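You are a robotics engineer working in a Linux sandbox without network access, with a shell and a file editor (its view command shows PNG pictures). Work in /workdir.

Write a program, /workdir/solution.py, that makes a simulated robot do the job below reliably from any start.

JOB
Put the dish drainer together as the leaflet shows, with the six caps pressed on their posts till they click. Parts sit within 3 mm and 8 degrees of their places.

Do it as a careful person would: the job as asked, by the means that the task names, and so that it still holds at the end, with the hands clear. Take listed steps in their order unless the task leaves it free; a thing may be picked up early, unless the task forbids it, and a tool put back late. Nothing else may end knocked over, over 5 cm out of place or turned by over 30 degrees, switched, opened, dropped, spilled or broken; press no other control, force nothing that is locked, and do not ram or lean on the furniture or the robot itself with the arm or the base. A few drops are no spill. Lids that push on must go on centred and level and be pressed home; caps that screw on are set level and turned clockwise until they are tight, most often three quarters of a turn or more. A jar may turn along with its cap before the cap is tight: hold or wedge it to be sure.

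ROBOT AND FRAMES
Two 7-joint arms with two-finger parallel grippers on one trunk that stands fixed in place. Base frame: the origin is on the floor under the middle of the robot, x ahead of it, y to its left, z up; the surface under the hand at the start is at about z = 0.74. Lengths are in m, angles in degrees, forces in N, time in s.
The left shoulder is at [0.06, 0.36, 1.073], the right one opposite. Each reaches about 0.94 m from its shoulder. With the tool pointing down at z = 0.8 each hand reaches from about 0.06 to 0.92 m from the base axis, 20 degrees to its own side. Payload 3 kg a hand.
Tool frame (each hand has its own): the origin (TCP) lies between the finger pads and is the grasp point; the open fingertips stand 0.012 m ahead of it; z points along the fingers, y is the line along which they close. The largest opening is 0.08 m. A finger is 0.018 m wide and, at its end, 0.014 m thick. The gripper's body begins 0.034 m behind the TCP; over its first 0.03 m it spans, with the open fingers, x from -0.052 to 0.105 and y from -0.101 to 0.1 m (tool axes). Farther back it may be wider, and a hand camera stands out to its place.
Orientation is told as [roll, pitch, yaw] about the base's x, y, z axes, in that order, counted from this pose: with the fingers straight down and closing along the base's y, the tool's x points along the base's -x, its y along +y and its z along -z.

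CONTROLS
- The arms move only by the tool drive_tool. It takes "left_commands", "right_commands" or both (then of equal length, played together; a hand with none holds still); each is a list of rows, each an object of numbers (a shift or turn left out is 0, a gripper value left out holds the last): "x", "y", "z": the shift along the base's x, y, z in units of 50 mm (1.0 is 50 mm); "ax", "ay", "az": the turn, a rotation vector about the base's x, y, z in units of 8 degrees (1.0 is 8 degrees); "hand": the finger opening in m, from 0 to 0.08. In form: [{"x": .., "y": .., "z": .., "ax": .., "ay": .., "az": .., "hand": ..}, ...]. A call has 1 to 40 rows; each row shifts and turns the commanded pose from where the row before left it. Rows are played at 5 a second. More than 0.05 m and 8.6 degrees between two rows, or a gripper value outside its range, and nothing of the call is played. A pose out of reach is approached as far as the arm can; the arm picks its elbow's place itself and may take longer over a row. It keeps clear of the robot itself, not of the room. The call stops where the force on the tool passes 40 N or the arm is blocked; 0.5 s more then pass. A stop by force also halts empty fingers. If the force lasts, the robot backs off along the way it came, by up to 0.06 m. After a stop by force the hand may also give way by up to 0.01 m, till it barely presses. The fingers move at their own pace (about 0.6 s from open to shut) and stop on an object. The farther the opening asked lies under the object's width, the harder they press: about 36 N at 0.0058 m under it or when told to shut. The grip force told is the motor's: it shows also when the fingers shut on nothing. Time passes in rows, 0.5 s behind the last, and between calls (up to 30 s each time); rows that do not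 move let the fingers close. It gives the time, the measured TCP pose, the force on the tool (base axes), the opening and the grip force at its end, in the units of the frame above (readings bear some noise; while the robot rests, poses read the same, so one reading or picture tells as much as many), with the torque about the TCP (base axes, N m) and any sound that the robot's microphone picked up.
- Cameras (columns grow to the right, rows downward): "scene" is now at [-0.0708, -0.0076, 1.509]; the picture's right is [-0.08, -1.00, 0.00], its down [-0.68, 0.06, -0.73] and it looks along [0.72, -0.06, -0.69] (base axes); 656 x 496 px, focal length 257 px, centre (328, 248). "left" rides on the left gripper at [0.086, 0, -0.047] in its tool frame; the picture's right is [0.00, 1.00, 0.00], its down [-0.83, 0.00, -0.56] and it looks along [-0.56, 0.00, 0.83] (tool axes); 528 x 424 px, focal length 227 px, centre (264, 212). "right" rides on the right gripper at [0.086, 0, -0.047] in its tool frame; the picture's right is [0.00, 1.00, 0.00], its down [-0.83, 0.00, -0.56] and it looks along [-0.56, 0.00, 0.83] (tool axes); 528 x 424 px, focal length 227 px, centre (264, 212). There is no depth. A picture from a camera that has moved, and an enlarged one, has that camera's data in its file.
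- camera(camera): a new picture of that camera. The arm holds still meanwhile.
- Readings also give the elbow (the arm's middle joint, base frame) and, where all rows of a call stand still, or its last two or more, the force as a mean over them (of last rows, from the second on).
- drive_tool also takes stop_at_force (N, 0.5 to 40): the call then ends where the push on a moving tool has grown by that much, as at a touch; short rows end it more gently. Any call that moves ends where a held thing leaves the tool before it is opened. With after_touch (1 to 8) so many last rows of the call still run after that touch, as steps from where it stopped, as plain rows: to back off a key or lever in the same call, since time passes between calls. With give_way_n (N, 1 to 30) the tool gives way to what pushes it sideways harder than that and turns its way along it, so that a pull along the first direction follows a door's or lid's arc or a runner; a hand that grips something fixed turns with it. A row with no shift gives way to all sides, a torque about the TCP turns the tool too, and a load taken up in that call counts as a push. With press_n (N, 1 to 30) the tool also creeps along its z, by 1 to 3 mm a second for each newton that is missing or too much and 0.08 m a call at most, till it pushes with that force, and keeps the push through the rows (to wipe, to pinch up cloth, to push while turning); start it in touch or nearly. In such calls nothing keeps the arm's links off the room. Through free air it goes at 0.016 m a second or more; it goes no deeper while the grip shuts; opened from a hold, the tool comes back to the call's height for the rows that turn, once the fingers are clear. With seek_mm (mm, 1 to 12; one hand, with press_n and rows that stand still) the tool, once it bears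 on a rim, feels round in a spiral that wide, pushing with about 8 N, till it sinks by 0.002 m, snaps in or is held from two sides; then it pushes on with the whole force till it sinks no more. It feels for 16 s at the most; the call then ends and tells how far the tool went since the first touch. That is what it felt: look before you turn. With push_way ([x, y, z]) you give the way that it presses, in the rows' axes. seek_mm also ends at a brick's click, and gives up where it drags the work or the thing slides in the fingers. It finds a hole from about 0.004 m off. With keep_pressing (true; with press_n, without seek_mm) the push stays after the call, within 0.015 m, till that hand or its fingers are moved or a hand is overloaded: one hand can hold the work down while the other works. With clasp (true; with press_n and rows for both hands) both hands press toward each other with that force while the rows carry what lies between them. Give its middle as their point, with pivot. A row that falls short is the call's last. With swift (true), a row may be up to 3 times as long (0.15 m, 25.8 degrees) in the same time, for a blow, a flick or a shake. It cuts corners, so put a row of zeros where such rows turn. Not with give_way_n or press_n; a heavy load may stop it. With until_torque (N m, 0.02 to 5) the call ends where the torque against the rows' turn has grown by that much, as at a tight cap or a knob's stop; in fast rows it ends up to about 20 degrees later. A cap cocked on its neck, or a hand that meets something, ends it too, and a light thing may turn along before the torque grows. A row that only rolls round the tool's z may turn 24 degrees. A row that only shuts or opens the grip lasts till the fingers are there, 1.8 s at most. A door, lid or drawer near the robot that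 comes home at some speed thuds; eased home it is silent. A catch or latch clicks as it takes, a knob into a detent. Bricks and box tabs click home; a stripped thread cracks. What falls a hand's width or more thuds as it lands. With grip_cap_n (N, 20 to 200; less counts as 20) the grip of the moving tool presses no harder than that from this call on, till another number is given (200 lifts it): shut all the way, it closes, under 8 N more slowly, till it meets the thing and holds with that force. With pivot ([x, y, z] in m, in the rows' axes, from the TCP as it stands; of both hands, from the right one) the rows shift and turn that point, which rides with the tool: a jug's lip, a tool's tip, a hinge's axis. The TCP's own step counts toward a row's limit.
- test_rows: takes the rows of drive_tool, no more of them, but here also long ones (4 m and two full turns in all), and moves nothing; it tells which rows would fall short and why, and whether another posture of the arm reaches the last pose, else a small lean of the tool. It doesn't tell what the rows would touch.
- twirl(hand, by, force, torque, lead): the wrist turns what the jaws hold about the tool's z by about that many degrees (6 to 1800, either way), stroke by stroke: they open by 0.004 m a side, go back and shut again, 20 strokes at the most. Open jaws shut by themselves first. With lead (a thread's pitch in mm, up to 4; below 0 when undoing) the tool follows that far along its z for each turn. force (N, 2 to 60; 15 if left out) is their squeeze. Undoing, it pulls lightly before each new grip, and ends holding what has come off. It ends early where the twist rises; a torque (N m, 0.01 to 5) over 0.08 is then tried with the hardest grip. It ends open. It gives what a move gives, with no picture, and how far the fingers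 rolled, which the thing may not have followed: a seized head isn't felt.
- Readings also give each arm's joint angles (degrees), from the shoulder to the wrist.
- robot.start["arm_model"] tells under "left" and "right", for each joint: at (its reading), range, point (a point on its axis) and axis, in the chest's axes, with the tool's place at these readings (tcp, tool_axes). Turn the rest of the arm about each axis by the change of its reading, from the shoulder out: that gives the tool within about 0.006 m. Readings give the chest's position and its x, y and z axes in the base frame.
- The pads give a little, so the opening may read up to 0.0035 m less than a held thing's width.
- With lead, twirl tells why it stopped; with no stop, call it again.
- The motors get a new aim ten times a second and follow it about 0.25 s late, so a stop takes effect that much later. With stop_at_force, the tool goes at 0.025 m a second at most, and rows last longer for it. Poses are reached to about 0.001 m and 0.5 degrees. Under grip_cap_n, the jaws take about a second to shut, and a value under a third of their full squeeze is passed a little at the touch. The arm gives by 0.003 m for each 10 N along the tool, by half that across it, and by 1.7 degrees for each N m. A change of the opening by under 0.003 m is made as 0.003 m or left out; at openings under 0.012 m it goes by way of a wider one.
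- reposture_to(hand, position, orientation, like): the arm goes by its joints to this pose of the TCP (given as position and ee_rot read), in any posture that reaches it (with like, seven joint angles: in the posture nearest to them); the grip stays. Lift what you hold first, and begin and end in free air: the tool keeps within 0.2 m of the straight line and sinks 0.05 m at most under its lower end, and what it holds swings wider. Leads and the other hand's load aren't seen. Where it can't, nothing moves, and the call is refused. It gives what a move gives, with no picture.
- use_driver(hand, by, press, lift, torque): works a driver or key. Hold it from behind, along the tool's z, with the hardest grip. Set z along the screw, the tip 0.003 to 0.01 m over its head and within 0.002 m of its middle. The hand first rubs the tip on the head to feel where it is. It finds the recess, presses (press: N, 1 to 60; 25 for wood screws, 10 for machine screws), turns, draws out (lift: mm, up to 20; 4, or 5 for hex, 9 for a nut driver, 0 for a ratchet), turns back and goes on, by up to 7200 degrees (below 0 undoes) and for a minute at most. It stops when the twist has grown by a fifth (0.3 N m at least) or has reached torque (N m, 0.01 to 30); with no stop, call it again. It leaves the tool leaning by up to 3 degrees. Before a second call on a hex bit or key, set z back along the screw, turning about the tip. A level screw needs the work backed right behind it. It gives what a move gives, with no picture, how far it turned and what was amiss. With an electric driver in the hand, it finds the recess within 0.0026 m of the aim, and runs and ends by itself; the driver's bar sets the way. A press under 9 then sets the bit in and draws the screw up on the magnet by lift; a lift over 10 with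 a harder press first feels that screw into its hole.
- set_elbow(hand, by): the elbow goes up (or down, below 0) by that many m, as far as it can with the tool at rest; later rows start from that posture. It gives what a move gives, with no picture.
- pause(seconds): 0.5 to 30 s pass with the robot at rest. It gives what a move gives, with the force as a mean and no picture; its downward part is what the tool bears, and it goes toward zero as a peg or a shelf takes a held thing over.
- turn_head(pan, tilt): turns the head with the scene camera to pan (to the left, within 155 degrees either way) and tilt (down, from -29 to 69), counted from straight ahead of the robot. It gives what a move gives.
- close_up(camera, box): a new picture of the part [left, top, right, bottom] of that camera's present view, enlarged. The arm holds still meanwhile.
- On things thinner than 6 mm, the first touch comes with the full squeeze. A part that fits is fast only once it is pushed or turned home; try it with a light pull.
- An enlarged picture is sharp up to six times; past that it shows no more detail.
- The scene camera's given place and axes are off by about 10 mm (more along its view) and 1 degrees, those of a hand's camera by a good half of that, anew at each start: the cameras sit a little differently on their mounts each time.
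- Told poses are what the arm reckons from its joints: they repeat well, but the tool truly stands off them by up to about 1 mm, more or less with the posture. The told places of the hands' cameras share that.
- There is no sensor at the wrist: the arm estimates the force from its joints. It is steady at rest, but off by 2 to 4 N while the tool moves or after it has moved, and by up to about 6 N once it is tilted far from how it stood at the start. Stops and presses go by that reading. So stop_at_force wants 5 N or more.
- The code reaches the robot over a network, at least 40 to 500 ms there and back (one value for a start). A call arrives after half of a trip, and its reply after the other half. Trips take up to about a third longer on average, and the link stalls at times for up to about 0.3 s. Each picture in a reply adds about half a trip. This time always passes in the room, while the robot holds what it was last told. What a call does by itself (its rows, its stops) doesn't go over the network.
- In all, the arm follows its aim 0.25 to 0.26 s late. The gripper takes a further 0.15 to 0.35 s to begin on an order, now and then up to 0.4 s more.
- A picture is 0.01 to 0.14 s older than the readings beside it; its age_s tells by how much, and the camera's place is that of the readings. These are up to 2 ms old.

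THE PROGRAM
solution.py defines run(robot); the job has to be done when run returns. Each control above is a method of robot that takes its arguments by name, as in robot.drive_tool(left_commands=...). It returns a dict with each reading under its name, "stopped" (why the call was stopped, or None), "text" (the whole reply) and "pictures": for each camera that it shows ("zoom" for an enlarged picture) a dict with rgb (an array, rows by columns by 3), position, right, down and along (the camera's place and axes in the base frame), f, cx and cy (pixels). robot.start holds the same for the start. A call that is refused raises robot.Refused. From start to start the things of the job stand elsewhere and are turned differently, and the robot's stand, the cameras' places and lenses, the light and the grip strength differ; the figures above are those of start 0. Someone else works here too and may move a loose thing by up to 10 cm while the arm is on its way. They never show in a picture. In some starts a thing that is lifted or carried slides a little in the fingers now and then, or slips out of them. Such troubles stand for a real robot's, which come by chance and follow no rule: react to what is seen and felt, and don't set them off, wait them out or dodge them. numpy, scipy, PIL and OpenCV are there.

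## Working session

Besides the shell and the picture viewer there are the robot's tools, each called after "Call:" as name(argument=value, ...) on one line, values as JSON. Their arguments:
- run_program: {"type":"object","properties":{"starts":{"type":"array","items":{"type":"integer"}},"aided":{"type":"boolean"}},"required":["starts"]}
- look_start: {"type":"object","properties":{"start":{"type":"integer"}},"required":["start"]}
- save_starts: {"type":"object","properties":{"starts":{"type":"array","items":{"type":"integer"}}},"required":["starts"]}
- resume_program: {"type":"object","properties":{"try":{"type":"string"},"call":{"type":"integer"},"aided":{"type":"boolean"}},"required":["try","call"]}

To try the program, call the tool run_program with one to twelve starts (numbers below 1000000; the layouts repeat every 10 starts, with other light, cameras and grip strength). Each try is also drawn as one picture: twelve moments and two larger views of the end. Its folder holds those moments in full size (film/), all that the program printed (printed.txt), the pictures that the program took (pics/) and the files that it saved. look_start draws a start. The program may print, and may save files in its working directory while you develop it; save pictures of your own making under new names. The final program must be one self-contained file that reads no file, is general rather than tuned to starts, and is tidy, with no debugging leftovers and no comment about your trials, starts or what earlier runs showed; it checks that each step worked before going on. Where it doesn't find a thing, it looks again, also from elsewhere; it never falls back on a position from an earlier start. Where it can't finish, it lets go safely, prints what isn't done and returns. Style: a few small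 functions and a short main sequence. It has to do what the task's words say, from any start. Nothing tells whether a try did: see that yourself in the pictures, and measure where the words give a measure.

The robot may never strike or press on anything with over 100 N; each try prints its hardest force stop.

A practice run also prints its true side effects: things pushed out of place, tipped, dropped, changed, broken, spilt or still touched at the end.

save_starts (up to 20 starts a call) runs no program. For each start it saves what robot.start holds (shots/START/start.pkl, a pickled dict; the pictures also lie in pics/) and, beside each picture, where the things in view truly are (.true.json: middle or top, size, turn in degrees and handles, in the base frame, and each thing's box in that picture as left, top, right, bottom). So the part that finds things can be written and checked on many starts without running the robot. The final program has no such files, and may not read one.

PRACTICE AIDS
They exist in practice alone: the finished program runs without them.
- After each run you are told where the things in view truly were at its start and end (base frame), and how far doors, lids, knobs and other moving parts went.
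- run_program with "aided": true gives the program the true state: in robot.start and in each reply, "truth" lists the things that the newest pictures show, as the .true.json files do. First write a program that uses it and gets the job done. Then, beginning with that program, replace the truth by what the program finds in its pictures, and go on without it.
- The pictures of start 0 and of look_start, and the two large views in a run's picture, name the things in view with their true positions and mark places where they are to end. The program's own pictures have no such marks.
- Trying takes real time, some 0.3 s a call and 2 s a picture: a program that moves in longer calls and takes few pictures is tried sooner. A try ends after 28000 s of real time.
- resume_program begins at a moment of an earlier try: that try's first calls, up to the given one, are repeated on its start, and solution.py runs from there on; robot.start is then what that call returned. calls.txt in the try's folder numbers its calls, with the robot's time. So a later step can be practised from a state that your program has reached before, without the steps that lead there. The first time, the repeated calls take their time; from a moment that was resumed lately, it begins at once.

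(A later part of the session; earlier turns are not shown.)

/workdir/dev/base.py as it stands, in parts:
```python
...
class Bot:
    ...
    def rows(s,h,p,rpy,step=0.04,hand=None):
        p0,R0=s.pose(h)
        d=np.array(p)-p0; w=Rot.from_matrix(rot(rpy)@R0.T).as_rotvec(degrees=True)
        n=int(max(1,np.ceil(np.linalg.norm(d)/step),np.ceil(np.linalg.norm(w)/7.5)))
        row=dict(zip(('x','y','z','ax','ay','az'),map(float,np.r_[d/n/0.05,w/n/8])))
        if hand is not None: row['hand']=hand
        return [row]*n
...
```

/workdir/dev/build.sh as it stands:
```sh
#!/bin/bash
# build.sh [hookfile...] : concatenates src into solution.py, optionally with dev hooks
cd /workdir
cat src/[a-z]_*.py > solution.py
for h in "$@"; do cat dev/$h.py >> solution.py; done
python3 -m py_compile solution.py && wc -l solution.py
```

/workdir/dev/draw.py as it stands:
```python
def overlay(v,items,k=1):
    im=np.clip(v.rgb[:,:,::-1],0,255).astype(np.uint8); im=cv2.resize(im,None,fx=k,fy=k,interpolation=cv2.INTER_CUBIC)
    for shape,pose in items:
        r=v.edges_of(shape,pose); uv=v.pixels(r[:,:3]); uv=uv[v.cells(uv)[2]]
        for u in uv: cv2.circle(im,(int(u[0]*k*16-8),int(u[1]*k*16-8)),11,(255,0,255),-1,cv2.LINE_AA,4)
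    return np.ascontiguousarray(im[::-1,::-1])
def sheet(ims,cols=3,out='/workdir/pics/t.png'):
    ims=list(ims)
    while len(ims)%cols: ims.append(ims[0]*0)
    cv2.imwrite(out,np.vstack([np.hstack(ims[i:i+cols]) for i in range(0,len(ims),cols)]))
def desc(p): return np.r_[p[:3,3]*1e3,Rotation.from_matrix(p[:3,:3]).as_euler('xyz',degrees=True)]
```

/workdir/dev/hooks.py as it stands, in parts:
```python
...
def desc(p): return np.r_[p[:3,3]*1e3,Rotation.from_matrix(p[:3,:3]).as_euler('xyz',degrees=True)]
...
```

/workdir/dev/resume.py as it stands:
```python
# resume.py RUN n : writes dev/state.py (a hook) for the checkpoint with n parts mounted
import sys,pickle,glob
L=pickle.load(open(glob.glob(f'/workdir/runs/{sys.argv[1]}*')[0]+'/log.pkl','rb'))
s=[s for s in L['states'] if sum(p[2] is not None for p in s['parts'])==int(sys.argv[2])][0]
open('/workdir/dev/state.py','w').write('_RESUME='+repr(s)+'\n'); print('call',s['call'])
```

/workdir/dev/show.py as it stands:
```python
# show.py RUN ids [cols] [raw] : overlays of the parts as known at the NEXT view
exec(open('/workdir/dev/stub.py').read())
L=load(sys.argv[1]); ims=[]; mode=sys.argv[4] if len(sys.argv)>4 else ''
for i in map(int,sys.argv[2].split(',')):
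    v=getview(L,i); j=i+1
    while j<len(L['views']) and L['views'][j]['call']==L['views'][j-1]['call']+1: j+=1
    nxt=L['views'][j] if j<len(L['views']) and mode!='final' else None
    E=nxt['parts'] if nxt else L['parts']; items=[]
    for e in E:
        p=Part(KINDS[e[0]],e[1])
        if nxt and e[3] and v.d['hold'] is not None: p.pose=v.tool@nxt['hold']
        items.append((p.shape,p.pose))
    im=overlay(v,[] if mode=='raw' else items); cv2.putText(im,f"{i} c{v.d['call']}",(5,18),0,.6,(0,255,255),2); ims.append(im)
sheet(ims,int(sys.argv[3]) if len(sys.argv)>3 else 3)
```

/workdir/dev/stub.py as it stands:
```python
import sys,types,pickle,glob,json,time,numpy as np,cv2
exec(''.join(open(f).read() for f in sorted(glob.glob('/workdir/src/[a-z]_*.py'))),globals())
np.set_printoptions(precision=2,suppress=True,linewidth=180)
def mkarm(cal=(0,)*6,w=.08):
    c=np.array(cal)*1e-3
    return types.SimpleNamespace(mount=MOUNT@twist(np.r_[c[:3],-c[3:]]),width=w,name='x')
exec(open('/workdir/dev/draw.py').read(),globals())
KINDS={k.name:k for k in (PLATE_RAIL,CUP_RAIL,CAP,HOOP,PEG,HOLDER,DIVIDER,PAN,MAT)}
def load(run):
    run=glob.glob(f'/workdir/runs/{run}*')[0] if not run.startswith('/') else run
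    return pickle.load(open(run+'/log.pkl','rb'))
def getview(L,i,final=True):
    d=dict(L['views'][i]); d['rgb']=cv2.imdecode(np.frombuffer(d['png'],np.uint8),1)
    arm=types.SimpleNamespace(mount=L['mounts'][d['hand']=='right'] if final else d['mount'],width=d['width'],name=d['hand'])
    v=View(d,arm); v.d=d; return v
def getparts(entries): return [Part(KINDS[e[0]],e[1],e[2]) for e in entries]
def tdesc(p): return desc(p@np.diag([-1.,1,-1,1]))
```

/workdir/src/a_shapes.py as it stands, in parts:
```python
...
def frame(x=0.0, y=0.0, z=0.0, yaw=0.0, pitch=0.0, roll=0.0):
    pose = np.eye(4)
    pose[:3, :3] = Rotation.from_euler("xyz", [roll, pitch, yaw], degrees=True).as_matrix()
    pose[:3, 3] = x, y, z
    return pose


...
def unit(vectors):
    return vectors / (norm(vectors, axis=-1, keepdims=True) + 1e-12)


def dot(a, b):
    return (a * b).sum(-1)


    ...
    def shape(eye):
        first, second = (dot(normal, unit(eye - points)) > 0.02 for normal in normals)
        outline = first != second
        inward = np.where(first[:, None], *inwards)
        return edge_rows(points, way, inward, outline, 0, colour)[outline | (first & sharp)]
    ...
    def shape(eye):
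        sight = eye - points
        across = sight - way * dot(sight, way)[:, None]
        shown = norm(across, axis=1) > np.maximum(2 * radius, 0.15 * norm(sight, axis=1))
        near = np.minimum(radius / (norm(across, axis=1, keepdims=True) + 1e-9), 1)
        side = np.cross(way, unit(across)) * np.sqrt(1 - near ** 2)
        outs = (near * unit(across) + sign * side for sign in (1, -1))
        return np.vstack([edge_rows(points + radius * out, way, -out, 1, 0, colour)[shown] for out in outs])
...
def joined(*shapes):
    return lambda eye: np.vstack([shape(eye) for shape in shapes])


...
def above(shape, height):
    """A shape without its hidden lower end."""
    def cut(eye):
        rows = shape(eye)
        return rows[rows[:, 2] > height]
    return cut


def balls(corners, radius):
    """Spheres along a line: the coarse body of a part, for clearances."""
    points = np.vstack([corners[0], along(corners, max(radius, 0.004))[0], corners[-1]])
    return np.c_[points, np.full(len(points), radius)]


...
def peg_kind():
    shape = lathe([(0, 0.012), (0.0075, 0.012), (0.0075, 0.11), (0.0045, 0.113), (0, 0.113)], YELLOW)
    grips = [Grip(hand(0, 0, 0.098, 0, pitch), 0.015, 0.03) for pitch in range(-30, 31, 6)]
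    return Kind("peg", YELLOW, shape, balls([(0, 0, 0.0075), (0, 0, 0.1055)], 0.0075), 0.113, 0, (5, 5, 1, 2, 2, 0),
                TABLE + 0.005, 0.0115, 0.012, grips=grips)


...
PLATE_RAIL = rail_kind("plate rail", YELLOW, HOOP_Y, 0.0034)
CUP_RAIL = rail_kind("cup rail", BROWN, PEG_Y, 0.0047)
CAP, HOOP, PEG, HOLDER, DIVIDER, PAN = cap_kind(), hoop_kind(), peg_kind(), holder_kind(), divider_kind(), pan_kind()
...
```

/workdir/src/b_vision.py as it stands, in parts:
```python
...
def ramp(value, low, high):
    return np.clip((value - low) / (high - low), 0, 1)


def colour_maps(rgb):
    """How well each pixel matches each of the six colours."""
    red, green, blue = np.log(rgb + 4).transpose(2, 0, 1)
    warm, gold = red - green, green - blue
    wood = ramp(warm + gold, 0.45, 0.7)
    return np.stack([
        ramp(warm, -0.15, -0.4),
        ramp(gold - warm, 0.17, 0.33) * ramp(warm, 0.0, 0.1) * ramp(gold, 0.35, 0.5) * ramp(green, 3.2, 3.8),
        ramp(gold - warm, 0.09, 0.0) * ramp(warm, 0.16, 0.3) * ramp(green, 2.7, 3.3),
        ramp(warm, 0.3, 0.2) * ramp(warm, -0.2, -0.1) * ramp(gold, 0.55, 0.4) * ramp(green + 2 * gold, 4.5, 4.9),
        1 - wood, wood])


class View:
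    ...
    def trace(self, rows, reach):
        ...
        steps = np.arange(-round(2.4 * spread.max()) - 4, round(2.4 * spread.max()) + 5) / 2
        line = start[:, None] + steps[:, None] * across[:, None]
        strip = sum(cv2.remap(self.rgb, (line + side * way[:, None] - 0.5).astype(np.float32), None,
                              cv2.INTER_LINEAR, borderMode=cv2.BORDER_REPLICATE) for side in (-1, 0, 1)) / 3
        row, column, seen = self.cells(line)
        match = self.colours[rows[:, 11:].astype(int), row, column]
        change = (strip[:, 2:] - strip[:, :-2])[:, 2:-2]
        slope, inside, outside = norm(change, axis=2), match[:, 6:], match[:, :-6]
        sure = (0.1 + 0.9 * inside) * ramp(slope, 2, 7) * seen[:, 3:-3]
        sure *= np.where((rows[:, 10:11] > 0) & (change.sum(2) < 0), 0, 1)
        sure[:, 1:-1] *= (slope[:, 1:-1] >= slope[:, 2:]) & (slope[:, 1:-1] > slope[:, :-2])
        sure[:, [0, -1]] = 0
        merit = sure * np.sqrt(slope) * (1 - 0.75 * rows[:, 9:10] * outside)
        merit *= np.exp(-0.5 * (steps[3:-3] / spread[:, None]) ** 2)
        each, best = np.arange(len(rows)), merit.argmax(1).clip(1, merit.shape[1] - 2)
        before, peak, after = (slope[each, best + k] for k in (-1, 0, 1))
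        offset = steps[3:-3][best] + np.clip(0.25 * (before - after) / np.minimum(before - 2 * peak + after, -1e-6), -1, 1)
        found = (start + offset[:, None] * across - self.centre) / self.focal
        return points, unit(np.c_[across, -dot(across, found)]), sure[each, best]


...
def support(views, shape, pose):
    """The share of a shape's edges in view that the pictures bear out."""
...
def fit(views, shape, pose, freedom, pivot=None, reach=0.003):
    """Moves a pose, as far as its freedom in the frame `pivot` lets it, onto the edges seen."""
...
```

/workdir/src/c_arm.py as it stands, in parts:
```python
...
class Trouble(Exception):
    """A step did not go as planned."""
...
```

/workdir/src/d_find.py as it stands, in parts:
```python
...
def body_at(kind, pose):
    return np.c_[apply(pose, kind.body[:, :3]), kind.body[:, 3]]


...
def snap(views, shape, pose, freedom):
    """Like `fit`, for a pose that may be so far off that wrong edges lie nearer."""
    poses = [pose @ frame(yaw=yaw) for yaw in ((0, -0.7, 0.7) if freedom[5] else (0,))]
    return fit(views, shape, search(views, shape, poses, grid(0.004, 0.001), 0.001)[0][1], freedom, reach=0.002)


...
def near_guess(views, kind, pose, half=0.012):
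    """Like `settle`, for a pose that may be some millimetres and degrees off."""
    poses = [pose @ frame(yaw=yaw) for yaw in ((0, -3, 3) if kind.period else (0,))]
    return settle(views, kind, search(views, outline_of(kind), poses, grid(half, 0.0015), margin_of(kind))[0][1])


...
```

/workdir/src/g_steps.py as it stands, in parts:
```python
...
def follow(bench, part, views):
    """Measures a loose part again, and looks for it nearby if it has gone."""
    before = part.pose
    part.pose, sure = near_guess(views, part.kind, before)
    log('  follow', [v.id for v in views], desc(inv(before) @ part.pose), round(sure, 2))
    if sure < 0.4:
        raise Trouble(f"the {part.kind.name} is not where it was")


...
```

```bash
cd /workdir; cat dev/t3.py; python3 - <<'EOF'
def sub(path,a,b,cnt=1):
    s=open(path).read(); assert a in s,(path,a); open(path,'w').write(s.replace(a,b,cnt))
B='src/b_vision.py'
sub(B,'''    wood = ramp(warm + gold, 0.45, 0.7)
    return np.stack([
        ramp(warm, -0.15, -0.4),
        ramp(gold - warm, 0.17, 0.33) * ramp(warm, 0.0, 0.1) * ramp(gold, 0.35, 0.5) * ramp(green, 3.2, 3.8),
''','''    wood = ramp(warm + gold, 0.45, 0.7)
    yellow = ramp(gold - warm, 0.17, 0.33) * ramp(warm, 0.0, 0.1) * ramp(gold, 0.35, 0.5) * ramp(green, 3.2, 3.8)
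    glaring = ramp(gold - warm, 0.0, 0.12) * ramp(warm + gold, 0.15, 0.4) * ramp(green, 3.8, 4.6)
    return np.stack([
        ramp(warm, -0.15, -0.4),
        np.maximum(yellow, 0.45 * glaring),
''')
sub(B,"sure = (0.1 + 0.9 * inside) * ramp(slope, 2, 7) * seen[:, 3:-3]","sure = ramp(inside, -0.05, 0.45) * ramp(slope, 2, 7) * seen[:, 3:-3]")
sub(B,"merit = sure * np.sqrt(slope) * (1 - 0.75 * rows[:, 9:10] * outside)","merit = sure * np.sqrt(slope) * (1 + inside) * (1 - 0.75 * rows[:, 9:10] * outside)")
EOF
cat > dev/t9.py <<'EOF'
exec(open('/workdir/dev/stub.py').read())
L=load('013'); P=getparts(L['parts'])
for i in (27,11,12,13,14,17):
    v=getview(L,i)
    for p in [p for p in P if p.kind in (PLATE_RAIL,CUP_RAIL,PEG)]:
        q,s=near_guess([v],p.kind,p.pose); print(i,p.kind.name,desc(inv(p.pose)@q),round(s,2),round(support([v],p.shape,q),2))
EOF
python3 dev/t9.py
```

```text
exec(open('/workdir/dev/stub.py').read())
ims=[]
for s in map(int,sys.argv[1].split(',')):
    st=pickle.load(open(f'shots/{s}/start.pkl','rb'))
    for h,kinds,c in (('left',((PLATE_RAIL,2),(CUP_RAIL,1),(PEG,3),(HOLDER,1),(DIVIDER,1),(MAT,1),(PAN,1)),(.75,.2)),('right',((HOOP,6),(CAP,6),(MAT,1)),(.75,-.35))):
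        v=View(st['pictures'][h],mkarm()); items=[]; found=[]
        for k,n in kinds:
            t=time.time()
            yaws=(0,) if not k.period else range(0,180,10) if k is HOLDER else np.arange(-9,10,3)+90*(k is HOOP)
            ps=find([v],k,c,.3,yaws,n,[p for p in found if p.kind not in (MAT,PAN)] if k not in (MAT,PAN) else ()); found+=ps
            print(s,k.name,len(ps),[(round(settle([v],k,p.pose)[1],2)) for p in ps],round(time.time()-t,1))
            items+=[(p.shape,p.pose) for p in ps]
        ims.append(overlay(v,items))
sheet(ims[0::2]+ims[1::2])
27 plate rail [-0.02 -0.04 -0.03 -0.    0.   -0.01] 0.38 0.67
27 plate rail [ 0.04  0.06  0.38  0.   -0.    0.01] 0.58 0.8
27 cup rail [-0.02 -0.    0.45 -0.   -0.   -0.  ] 0.77 0.77
27 peg [-16.   -15.99   0.61  -0.     0.     0.  ] 0.0 0.0
27 peg [-0.42 -6.33  0.36  0.01  0.14 -0.  ] 0.0 0.35
27 peg [  3.8  -12.5   -0.23  -0.1   -0.35  -0.  ] 0.3 0.41
11 plate rail [-0.1  -0.35 -0.33 -0.   -0.   -0.05] 0.82 0.82
11 plate rail [-0.08 -0.24  0.1  -0.   -0.   -0.03] 0.91 0.97
11 cup rail [-0.09 -0.28 -0.19 -0.    0.   -0.01] 0.83 0.74
11 peg [-2.47 -3.32  0.01 -1.52  1.12 -0.02] 0.67 0.78
11 peg [-4.3  -2.71  0.42 -1.31  1.7  -0.02] 0.62 0.77
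11 peg [13.86 12.11  0.06 -0.39  0.26 -0.  ] 0.0 0.14
12 plate rail [ 0.03  0.15 -0.47 -0.   -0.    0.02] 0.66 0.8
12 plate rail [ 0.12  0.25  0.07 -0.    0.   -0.  ] 0.67 0.92
12 cup rail [ 0.16  0.18 -0.09 -0.   -0.   -0.  ] 0.71 0.66
12 peg [-1.56 -4.56  0.31 -1.61  0.69 -0.01] 0.75 0.77
12 peg [-0.88 -8.2   0.15 -0.65  0.77 -0.  ] 0.39 0.31
12 peg [ 0.5  -5.73  0.31  0.72 -0.84 -0.01] 0.35 0.6
13 plate rail [ 0.14  0.29 -0.51  0.   -0.   -0.03] 0.62 0.76
13 plate rail [ 0.13  0.39 -0.05  0.   -0.   -0.03] 0.63 0.87
13 cup rail [ 0.26  0.33 -0.26 -0.   -0.   -0.03] 0.85 0.83
13 peg [-0.01 -4.31  0.22 -1.85  0.12  0.02] 0.71 0.81
13 peg [-2.23 -4.21  0.16 -1.58  1.51 -0.01] 0.59 0.76
13 peg [ 0.35 -5.69 -0.12  0.11  0.49  0.  ] 0.5 0.6
14 plate rail [-0.08 -0.04 -0.47 -0.    0.   -0.02] 0.94 0.97
14 plate rail [-0.02  0.03 -0.17 -0.   -0.    0.01] 0.82 0.78
14 cup rail [-0.06  0.02 -0.2  -0.   -0.    0.02] 0.84 0.82
14 peg [11.68 -4.3  -0.22 -1.83 -1.49  0.08] 0.58 0.49
14 peg [ 7.73 -7.04 -0.2  -1.85  0.35  0.03] 0.53 0.43
14 peg [-1.49 -1.01  0.23  0.98  0.46  0.01] 0.0 0.34
17 plate rail [-0.04 -0.1  -0.53 -0.   -0.   -0.02] 0.83 0.8
17 plate rail [ 0.03  0.02  0.04 -0.   -0.    0.01] 0.94 0.97
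17 cup rail [ 0.06  0.01  0.06 -0.   -0.   -0.01] 0.87 0.78
17 peg [-1.46 -2.52  0.67 -1.43  0.3   0.01] 0.74 0.78
17 peg [-2.97 -2.07  0.45 -1.35  1.17 -0.  ] 0.68 0.74
17 peg [ 8.25 -6.92 -0.02  0.03 -0.24 -0.  ] 0.52 0.45
```

```bash
cd /workdir; cat > dev/t9.py <<'EOF'
exec(open('/workdir/dev/stub.py').read())
L=load('013'); P=getparts(L['parts'])
print([desc(p.pose) for p in P if p.kind is PEG])
T=[frame(.793,.417,.7455),frame(.790,.367,.7455),frame(.788,.317,.7455)]
ims=[]
for i in (11,13,14,17,18,19):
    v=getview(L,i); im=overlay(v,[(above(PEG.shape,PEG.hidden),t) for t in T],2); ims.append(im[:560,:800] if i in(11,13) else im[:560,100:900])
sheet(ims,2)
EOF
python3 dev/t9.py; grep -o '"name": "cup peg[^}]*' shots/15/pics/000_scene.true.json | head -3
```

```text
[array([794.93, 418.99, 746.56,   1.42,  -0.77,  -0.01]), array([794.13, 368.04, 746.19,   1.14,  -1.53,  -0.02]), array([790.62, 316.69, 744.9 ,  -0.2 ,   0.07,   0.  ])]
"name": "cup peg", "centre": [0.793, 0.417, 0.802], "size": [0.015, 0.015, 0.113], "yaw": -93.0, "tilt": 0, "foot_top_z": [0.745, 0.858], "box": [236, 208, 245, 231]
"name": "cup peg", "centre": [0.79, 0.367, 0.802], "size": [0.015, 0.015, 0.113], "yaw": -93.0, "tilt": 0, "foot_top_z": [0.745, 0.858], "box": [250, 209, 258, 232]
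"name": "cup peg", "centre": [0.788, 0.317, 0.802], "size": [0.015, 0.015, 0.113], "yaw": -93.0, "tilt": 0, "foot_top_z": [0.745, 0.858], "box": [263, 210, 271, 233]
```

View /workdir/pics/t.png

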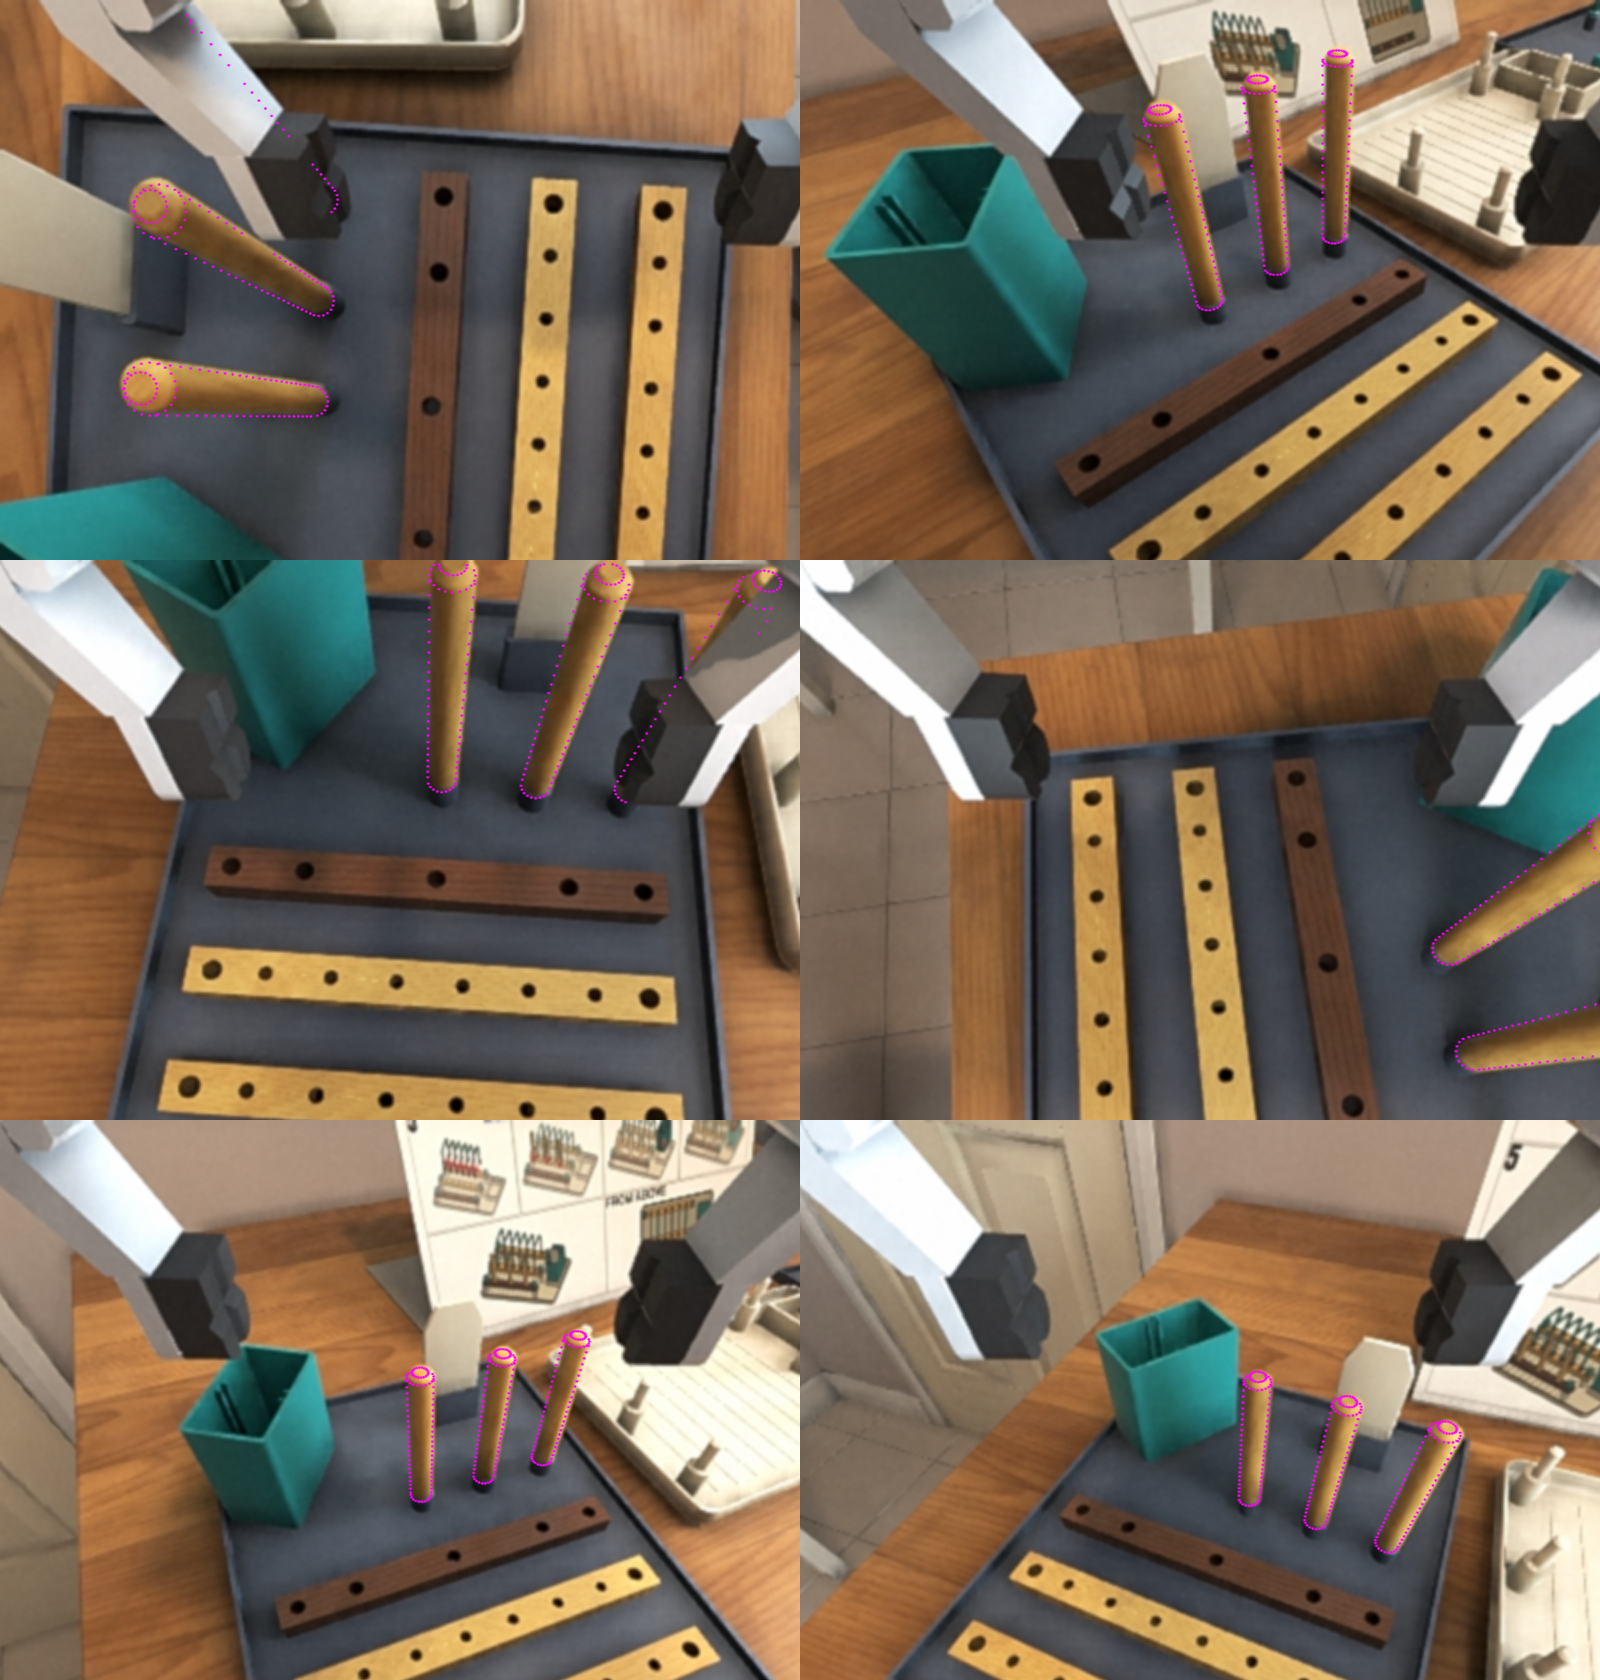

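```bash
cd /workdir; sed -i 's/0.113, 0, (5, 5, 1, 2, 2, 0),/0.113, 0, (5, 5, 0.5, 0.7, 0.7, 0),/' src/a_shapes.py; python3 - <<'EOF'
def sub(path,a,b,cnt=1):
    s=open(path).read(); assert a in s,(path,a); open(path,'w').write(s.replace(a,b,cnt))
sub('src/g_steps.py',"    if sure < 0.4:\n        raise Trouble(f\"the {part.kind.name} is not where","    if sure < 0.25:\n        raise Trouble(f\"the {part.kind.name} is not where")
EOF
python3 dev/resume.py 013 0; dev/build.sh hooks state; tail -5 runs/013_start15/calls.txt | cut -c1-200
```

```text
call 61
1303 solution.py
59 152.5 s drive_tool
60 155.3 s drive_tool
61 155.3 s camera
62 160.1 s drive_tool
63 160.1 s close_up
```

Call:
resume_program(try="013_start15", call=61)

```text
start 15: the program ran to its end; ended at 195 s after 38 calls; force stops 0; side effects: drainer rail0 is still touched; picture: runs/014_start15/film.png
truly, at the start (base frame, m): plate rail middle [0.626, 0.426, 0.751], turned -93.0 degrees; plate rail middle [0.68, 0.423, 0.751], turned -93.0 degrees; cup rail middle [0.734, 0.42, 0.751], turned -93.0 degrees; plate hoop middle [0.635, -0.287, 0.791], turned -92.0 degrees; plate hoop middle [0.687, -0.289, 0.791], turned -92.0 degrees; plate hoop middle [0.739, -0.291, 0.791], turned -92.0 degrees; plate hoop middle [0.791, -0.293, 0.791], turned -92.0 degrees; plate hoop middle [0.843, -0.296, 0.791], turned -92.0 degrees; plate hoop middle [0.895, -0.298, 0.791], turned -92.0 degrees; cup peg middle [0.793, 0.417, 0.802], turned -93.0 degrees; cup peg middle [0.79, 0.367, 0.802], turned -93.0 degrees; cup peg middle [0.788, 0.317, 0.802], turned -93.0 degrees; cutlery holder middle [0.857, 0.504, 0.786], turned -125.0 degrees; cutlery divider middle [0.87, 0.358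, 0.794], turned -93.0 degrees; post cap middle [0.616, -0.182, 0.752], turned -3.0 degrees; post cap middle [0.699, -0.147, 0.752], turned 59.0 degrees
truly, at the end (base frame, m): plate rail middle [0.71, 0.116, 0.81], turned -90.0 degrees; plate rail middle [0.68, 0.423, 0.751], turned -93.0 degrees; cup rail middle [0.734, 0.42, 0.751], turned -93.0 degrees; plate hoop middle [0.635, -0.287, 0.791], turned -92.0 degrees; plate hoop middle [0.687, -0.289, 0.791], turned -92.0 degrees; plate hoop middle [0.739, -0.291, 0.791], turned -92.0 degrees; plate hoop middle [0.791, -0.293, 0.791], turned -92.0 degrees; plate hoop middle [0.843, -0.296, 0.791], turned -92.0 degrees; plate hoop middle [0.895, -0.298, 0.791], turned -92.0 degrees; cup peg middle [0.793, 0.417, 0.802], turned -93.0 degrees; cup peg middle [0.79, 0.367, 0.802], turned -93.0 degrees; cup peg middle [0.788, 0.317, 0.802], turned -93.0 degrees; cutlery divider middle [0.87, 0.358, 0.794], turned -93.0 degrees; post cap middle [0.616, -0.182, 0.752], turned -3.0 degrees; post cap middle [0.699, -0.147, 0.752], turned 59.0 degrees; post cap middle [0.804, -0.165, 0.752], turned -62.0 degrees
ce on the tool changed by as much as was asked; the commanded pose now lies on the row's line, as far along as th
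  short 24.4 [0.49 0.03]
  pan [-0.27 -0.11  0.09  0.   -0.   -0.2 ] 0.32
  seat [6, 7] [-0.01 -0.06  0.    0.    0.   -0.01] 0.31
  hold [ 0.    0.04  0.    0.19  0.   -0.03] 0.42 loose [-0.01  0.02  0.02  0.21  0.03 -0.  ] 0.42
  correct [ 0.36 -1.43  0.32  0.34 -0.09 -0.23]
   call 83 t 180.9 STOP stopped in row 6 (left hand): the force on the tool changed by as much as was asked; the commanded pose now lies on the row's line, as far along as th
  short 24.3 [0.32 0.4 ]
  pan [-1.65 -2.47 -0.64  0.   -0.   -0.14] 0.33
  seat [8, 9] [-0.02  0.11 -0.    0.   -0.    0.02] 0.33
  hold [ 0.    0.03  0.    0.16 -0.01  0.05] 0.42 loose [ 0.    0.01  0.09  0.16 -0.23 -0.03] 0.42
  correct [ 2.57  3.12 -0.91  0.21  0.12 -0.22]
   call 88 t 185.4 STOP stopped in row 5 (left hand): the force on the tool changed by as much as was asked; the commanded pose now lies on the row's line, as far along as th
  short 25.0 [ 0.2  -0.48]
  pan [-1.01 -0.42 -0.31  0.   -0.    0.34] 0.33
  seat [10, 11] [ 0.27  0.04 -0.    0.   -0.   -0.01] 0.31
  hold [ 0.   -0.07  0.    0.18  0.    0.01] 0.4 loose [ 0.01  0.02  0.09  0.13  0.11 -0.01] 0.4
  correct [-1.01 -0.42 -0.45  0.24  0.03  0.2 ]
   call 93 t 189.7 STOP stopped in row 6 (left hand): the force on the tool changed by as much as was asked; the commanded pose now lies on the row's line, as far along as th
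  short 25.2 [ 0.96 -0.16]
  pan [0.31 1.36 0.12 0.   0.   0.42] 0.3
  seat [12, 13] [-0.21 -0.36  0.    0.    0.   -0.04] 0.28
  hold [ 0.    0.09  0.    0.23 -0.01  0.02] 0.4 loose [ 0.05  0.02  0.05  0.2  -0.15 -0.02] 0.41
  correct [ 0.53 -0.09  0.    0.18  0.07  0.5 ]
   call 98 t 194.1 STOP stopped in row 5 (left hand): the force on the tool changed by as much as was asked; the commanded pose now lies on the row's line, as far along as th
  short 25.4 [0.46 0.47]
Traceback (most recent call last):
  File "solution.py", line 1282, in run
    try: _run(_Spy(robot))
         ~~~~^^^^^^^^^^^^^
  File "solution.py", line 1240, in run
    mount(bench, place)
    ~~~~~^^^^^^^^^^^^^^
  File "solution.py", line 1191, in mount
    return move(bench, part, way, place)
  File "solution.py", line 1141, in move
    tool = insert(bench, arm, place)
  File "solution.py", line 1114, in insert
    raise Trouble(f"the {kind.name} does not go in")
<run_path>.Trouble: the plate rail does not go in

calls 99 views 14 real 86
```

```bash
cd /workdir; head -22 runs/014*/printed.txt | cut -c1-150; python3 dev/show.py 014 0,1,2,3,4,5 3
```

```text
plate rail left call 61 cost 5.9 [627.02 450.38 760.16   0.    -0.   -93.25]
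  follow [0] [-0.14  0.3   0.21 -0.   -0.   -0.  ] 0.39
  grasp 1 [ 0.36 -0.35  0.21  0.05  0.16 -0.21] 0.55
  width 0.0216
  way 0.6 0.0 [715.48 150.18 788.78   0.    -0.16 -90.03]
  pan [-1.73 -3.53 -0.46  0.   -0.   -0.64] 0.42
  seat [2, 3] [ 0.13 -0.07 -0.    0.   -0.   -0.05] 0.38
  hold [ 0.    0.24  0.    0.2  -0.01  0.16] 0.45 loose [ 0.1   0.02  0.16  0.15 -0.1  -0.02] 0.45
  correct [ 4.59  1.21 -0.81  0.11 -0.14 -0.6 ]
   call 73 t 172.0 STOP stopped in row 6 (left hand): the force on the tool changed by as much as was asked; the commanded pose now lies on the row's 
  short 24.9 [ 0.93 -1.  ]
  pan [-1.6  -2.95 -0.08 -0.    0.   -0.01] 0.32
  seat [4, 5] [-0.1  -0.12  0.   -0.    0.   -0.04] 0.31
  hold [ 0.   -0.    0.    0.12 -0.02  0.08] 0.41 loose [ 0.13  0.02  0.12  0.14 -0.39 -0.03] 0.43
  correct [ 3.66  1.26  0.38  0.15 -0.14  0.32]
   call 78 t 176.4 STOP stopped in row 6 (left hand): the force on the tool changed by as much as was asked; the commanded pose now lies on the row's 
  short 24.4 [0.49 0.03]
  pan [-0.27 -0.11  0.09  0.   -0.   -0.2 ] 0.32
  seat [6, 7] [-0.01 -0.06  0.    0.    0.   -0.01] 0.31
  hold [ 0.    0.04  0.    0.19  0.   -0.03] 0.42 loose [-0.01  0.02  0.02  0.21  0.03 -0.  ] 0.42
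  correct [ 0.36 -1.43  0.32  0.34 -0.09 -0.23]
   call 83 t 180.9 STOP stopped in row 6 (left hand): the force on the tool changed by as much as was asked; the commanded pose now lies on the row's 
```

View /workdir/pics/t.png

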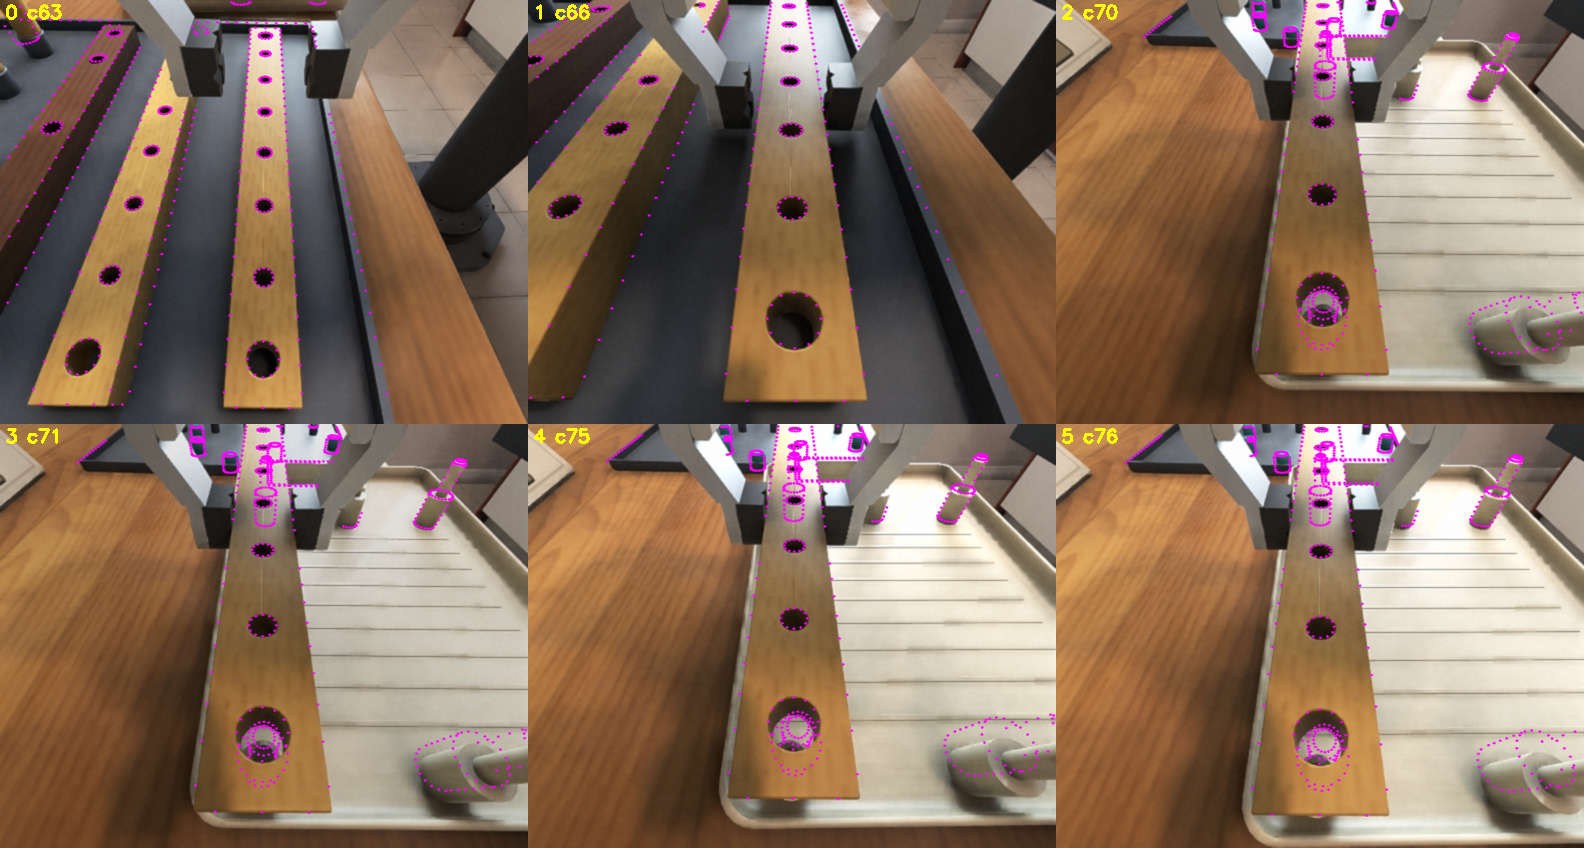

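```bash
cd /workdir; python3 - <<'EOF'
def sub(path,a,b,cnt=1):
    s=open(path).read(); assert a in s,(path,a); open(path,'w').write(s.replace(a,b,cnt))
sub('src/a_shapes.py','''def balls(corners, radius):''','''def unhidden(shape, spheres):
    """A shape without the edges that lie behind these spheres."""
    def cut(eye):
        rows, centres = shape(eye), spheres[:, :3] - eye
        sight = rows[:, :3] - eye
        depth = unit(sight) @ centres.T
        behind = (depth ** 2 > dot(centres, centres) - spheres[:, 3] ** 2) & (depth > 0)
        return rows[~(behind & (depth < norm(sight, axis=1)[:, None])).any(1)]
    return cut


def balls(corners, radius):''')
EOF
cat > dev/t9.py <<'EOF'
exec(open('/workdir/dev/stub.py').read())
L=load('014'); L0=load('013'); P0=getparts(L0['parts']); pan=[p for p in P0 if p.kind is PAN][0].pose
v0=getview(L0,26); print(desc(pan))
ims=[]
for nm,sh in (('posts',PAN.shape),('rim',PAN.outline),('both',joined(PAN.shape,PAN.outline))):
    q,s=fit([v0],sh,pan,PAN.freedom,reach=.002); print('v26',nm,desc(inv(pan)@q),round(s,2))
for i in (2,4,6,8,10,12):
    v=getview(L,i); held=body_at(PLATE_RAIL,inv(pan)@v.tool@L['views'][4]['hold'])+(0,0,0,.004)
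    for nm,sh in (('posts',PAN.shape),('rim',PAN.outline),('both',joined(PAN.shape,PAN.outline))):
        sh=unhidden(sh,held)
        q,s=fit([v],sh,pan,(2,2,.3,0,0,.5),reach=.002); q2,s2=snap([v],sh,pan,(2,2,.3,0,0,.5)); print(i,nm,desc(inv(pan)@q),round(s,2),desc(inv(pan)@q2),round(s2,2))
    if i in(2,12): ims.append(overlay(v,[(sh,pan)],2))
ims.append(overlay(v0,[(joined(PAN.shape,PAN.outline),pan)],2))
sheet([im[:,200:] for im in ims],2)
EOF
python3 dev/t9.py
```

```text
[637.45  86.58 742.07  -0.    -0.    -0.03]
v26 posts [-0.01  0.01  0.06 -0.   -0.   -0.  ] 0.77
v26 rim [ 0.81 -0.54 -0.03 -0.    0.   -0.05] 0.85
v26 both [ 0.04 -0.1   0.01 -0.   -0.    0.04] 0.77
2 posts [-0.11  0.59  0.5  -0.    0.   -0.05] 0.79 [ 0.82  0.88  0.5  -0.    0.   -0.43] 0.69
2 rim [-1.18  0.31  0.04 -0.    0.   -0.11] 0.79 [-1.18  0.4  -0.04  0.   -0.   -0.39] 0.77
2 both [-0.2   0.54  0.52 -0.    0.   -0.08] 0.79 [-0.23  0.53  0.51 -0.    0.   -0.08] 0.79
4 posts [ 0.2   0.91 -0.    0.   -0.   -0.06] 0.76 [ 0.2   0.92 -0.    0.   -0.   -0.06] 0.76
4 rim [-0.44  0.51 -0.13 -0.   -0.   -0.03] 0.78 [-0.46  0.51 -0.14 -0.   -0.   -0.04] 0.77
4 both [ 0.02  0.85 -0.05 -0.    0.   -0.11] 0.77 [ 0.11  0.88 -0.02 -0.    0.   -0.08] 0.77
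6 posts [ 0.17  0.98 -0.03  0.    0.   -0.08] 0.8 [-1.12  1.29 -0.17  0.   -0.    0.66] 0.72
6 rim [-0.44  0.59 -0.12 -0.   -0.   -0.04] 0.81 [-0.44  0.59 -0.12 -0.   -0.   -0.04] 0.81
6 both [-0.23  0.82 -0.2  -0.    0.   -0.08] 0.82 [-0.23  0.82 -0.2  -0.    0.   -0.08] 0.82
8 posts [ 0.11  0.98  0.05 -0.    0.   -0.06] 0.77 [-0.77  1.14 -0.07  0.   -0.    0.45] 0.75
8 rim [-0.47  0.62 -0.07 -0.   -0.   -0.04] 0.78 [-0.47  0.62 -0.07 -0.   -0.   -0.04] 0.78
8 both [-0.07  0.93  0.01 -0.    0.   -0.13] 0.78 [-0.07  0.93  0.01 -0.    0.   -0.13] 0.78
10 posts [-0.01  0.93 -0.    0.   -0.   -0.07] 0.79 [-0.02  0.94 -0.    0.   -0.   -0.06] 0.78
10 rim [-0.61  0.59 -0.13 -0.   -0.   -0.02] 0.76 [-0.61  0.03 -0.13 -0.   -0.   -0.02] 0.76
10 both [-0.12  0.93 -0.03 -0.    0.   -0.09] 0.72 [-0.11  0.93 -0.02 -0.    0.   -0.09] 0.72
12 posts [ 0.01  0.97 -0.01 -0.   -0.   -0.08] 0.78 [ 0.07  0.97 -0.02 -0.    0.   -0.04] 0.77
12 rim [-0.68  0.65 -0.14  0.   -0.   -0.06] 0.77 [-0.6  -0.57 -0.11 -0.   -0.   -0.03] 0.77
12 both [-0.15  0.95 -0.05 -0.    0.   -0.12] 0.73 [-1.05 -1.74 -0.55  0.   -0.   -0.38] 0.69
```

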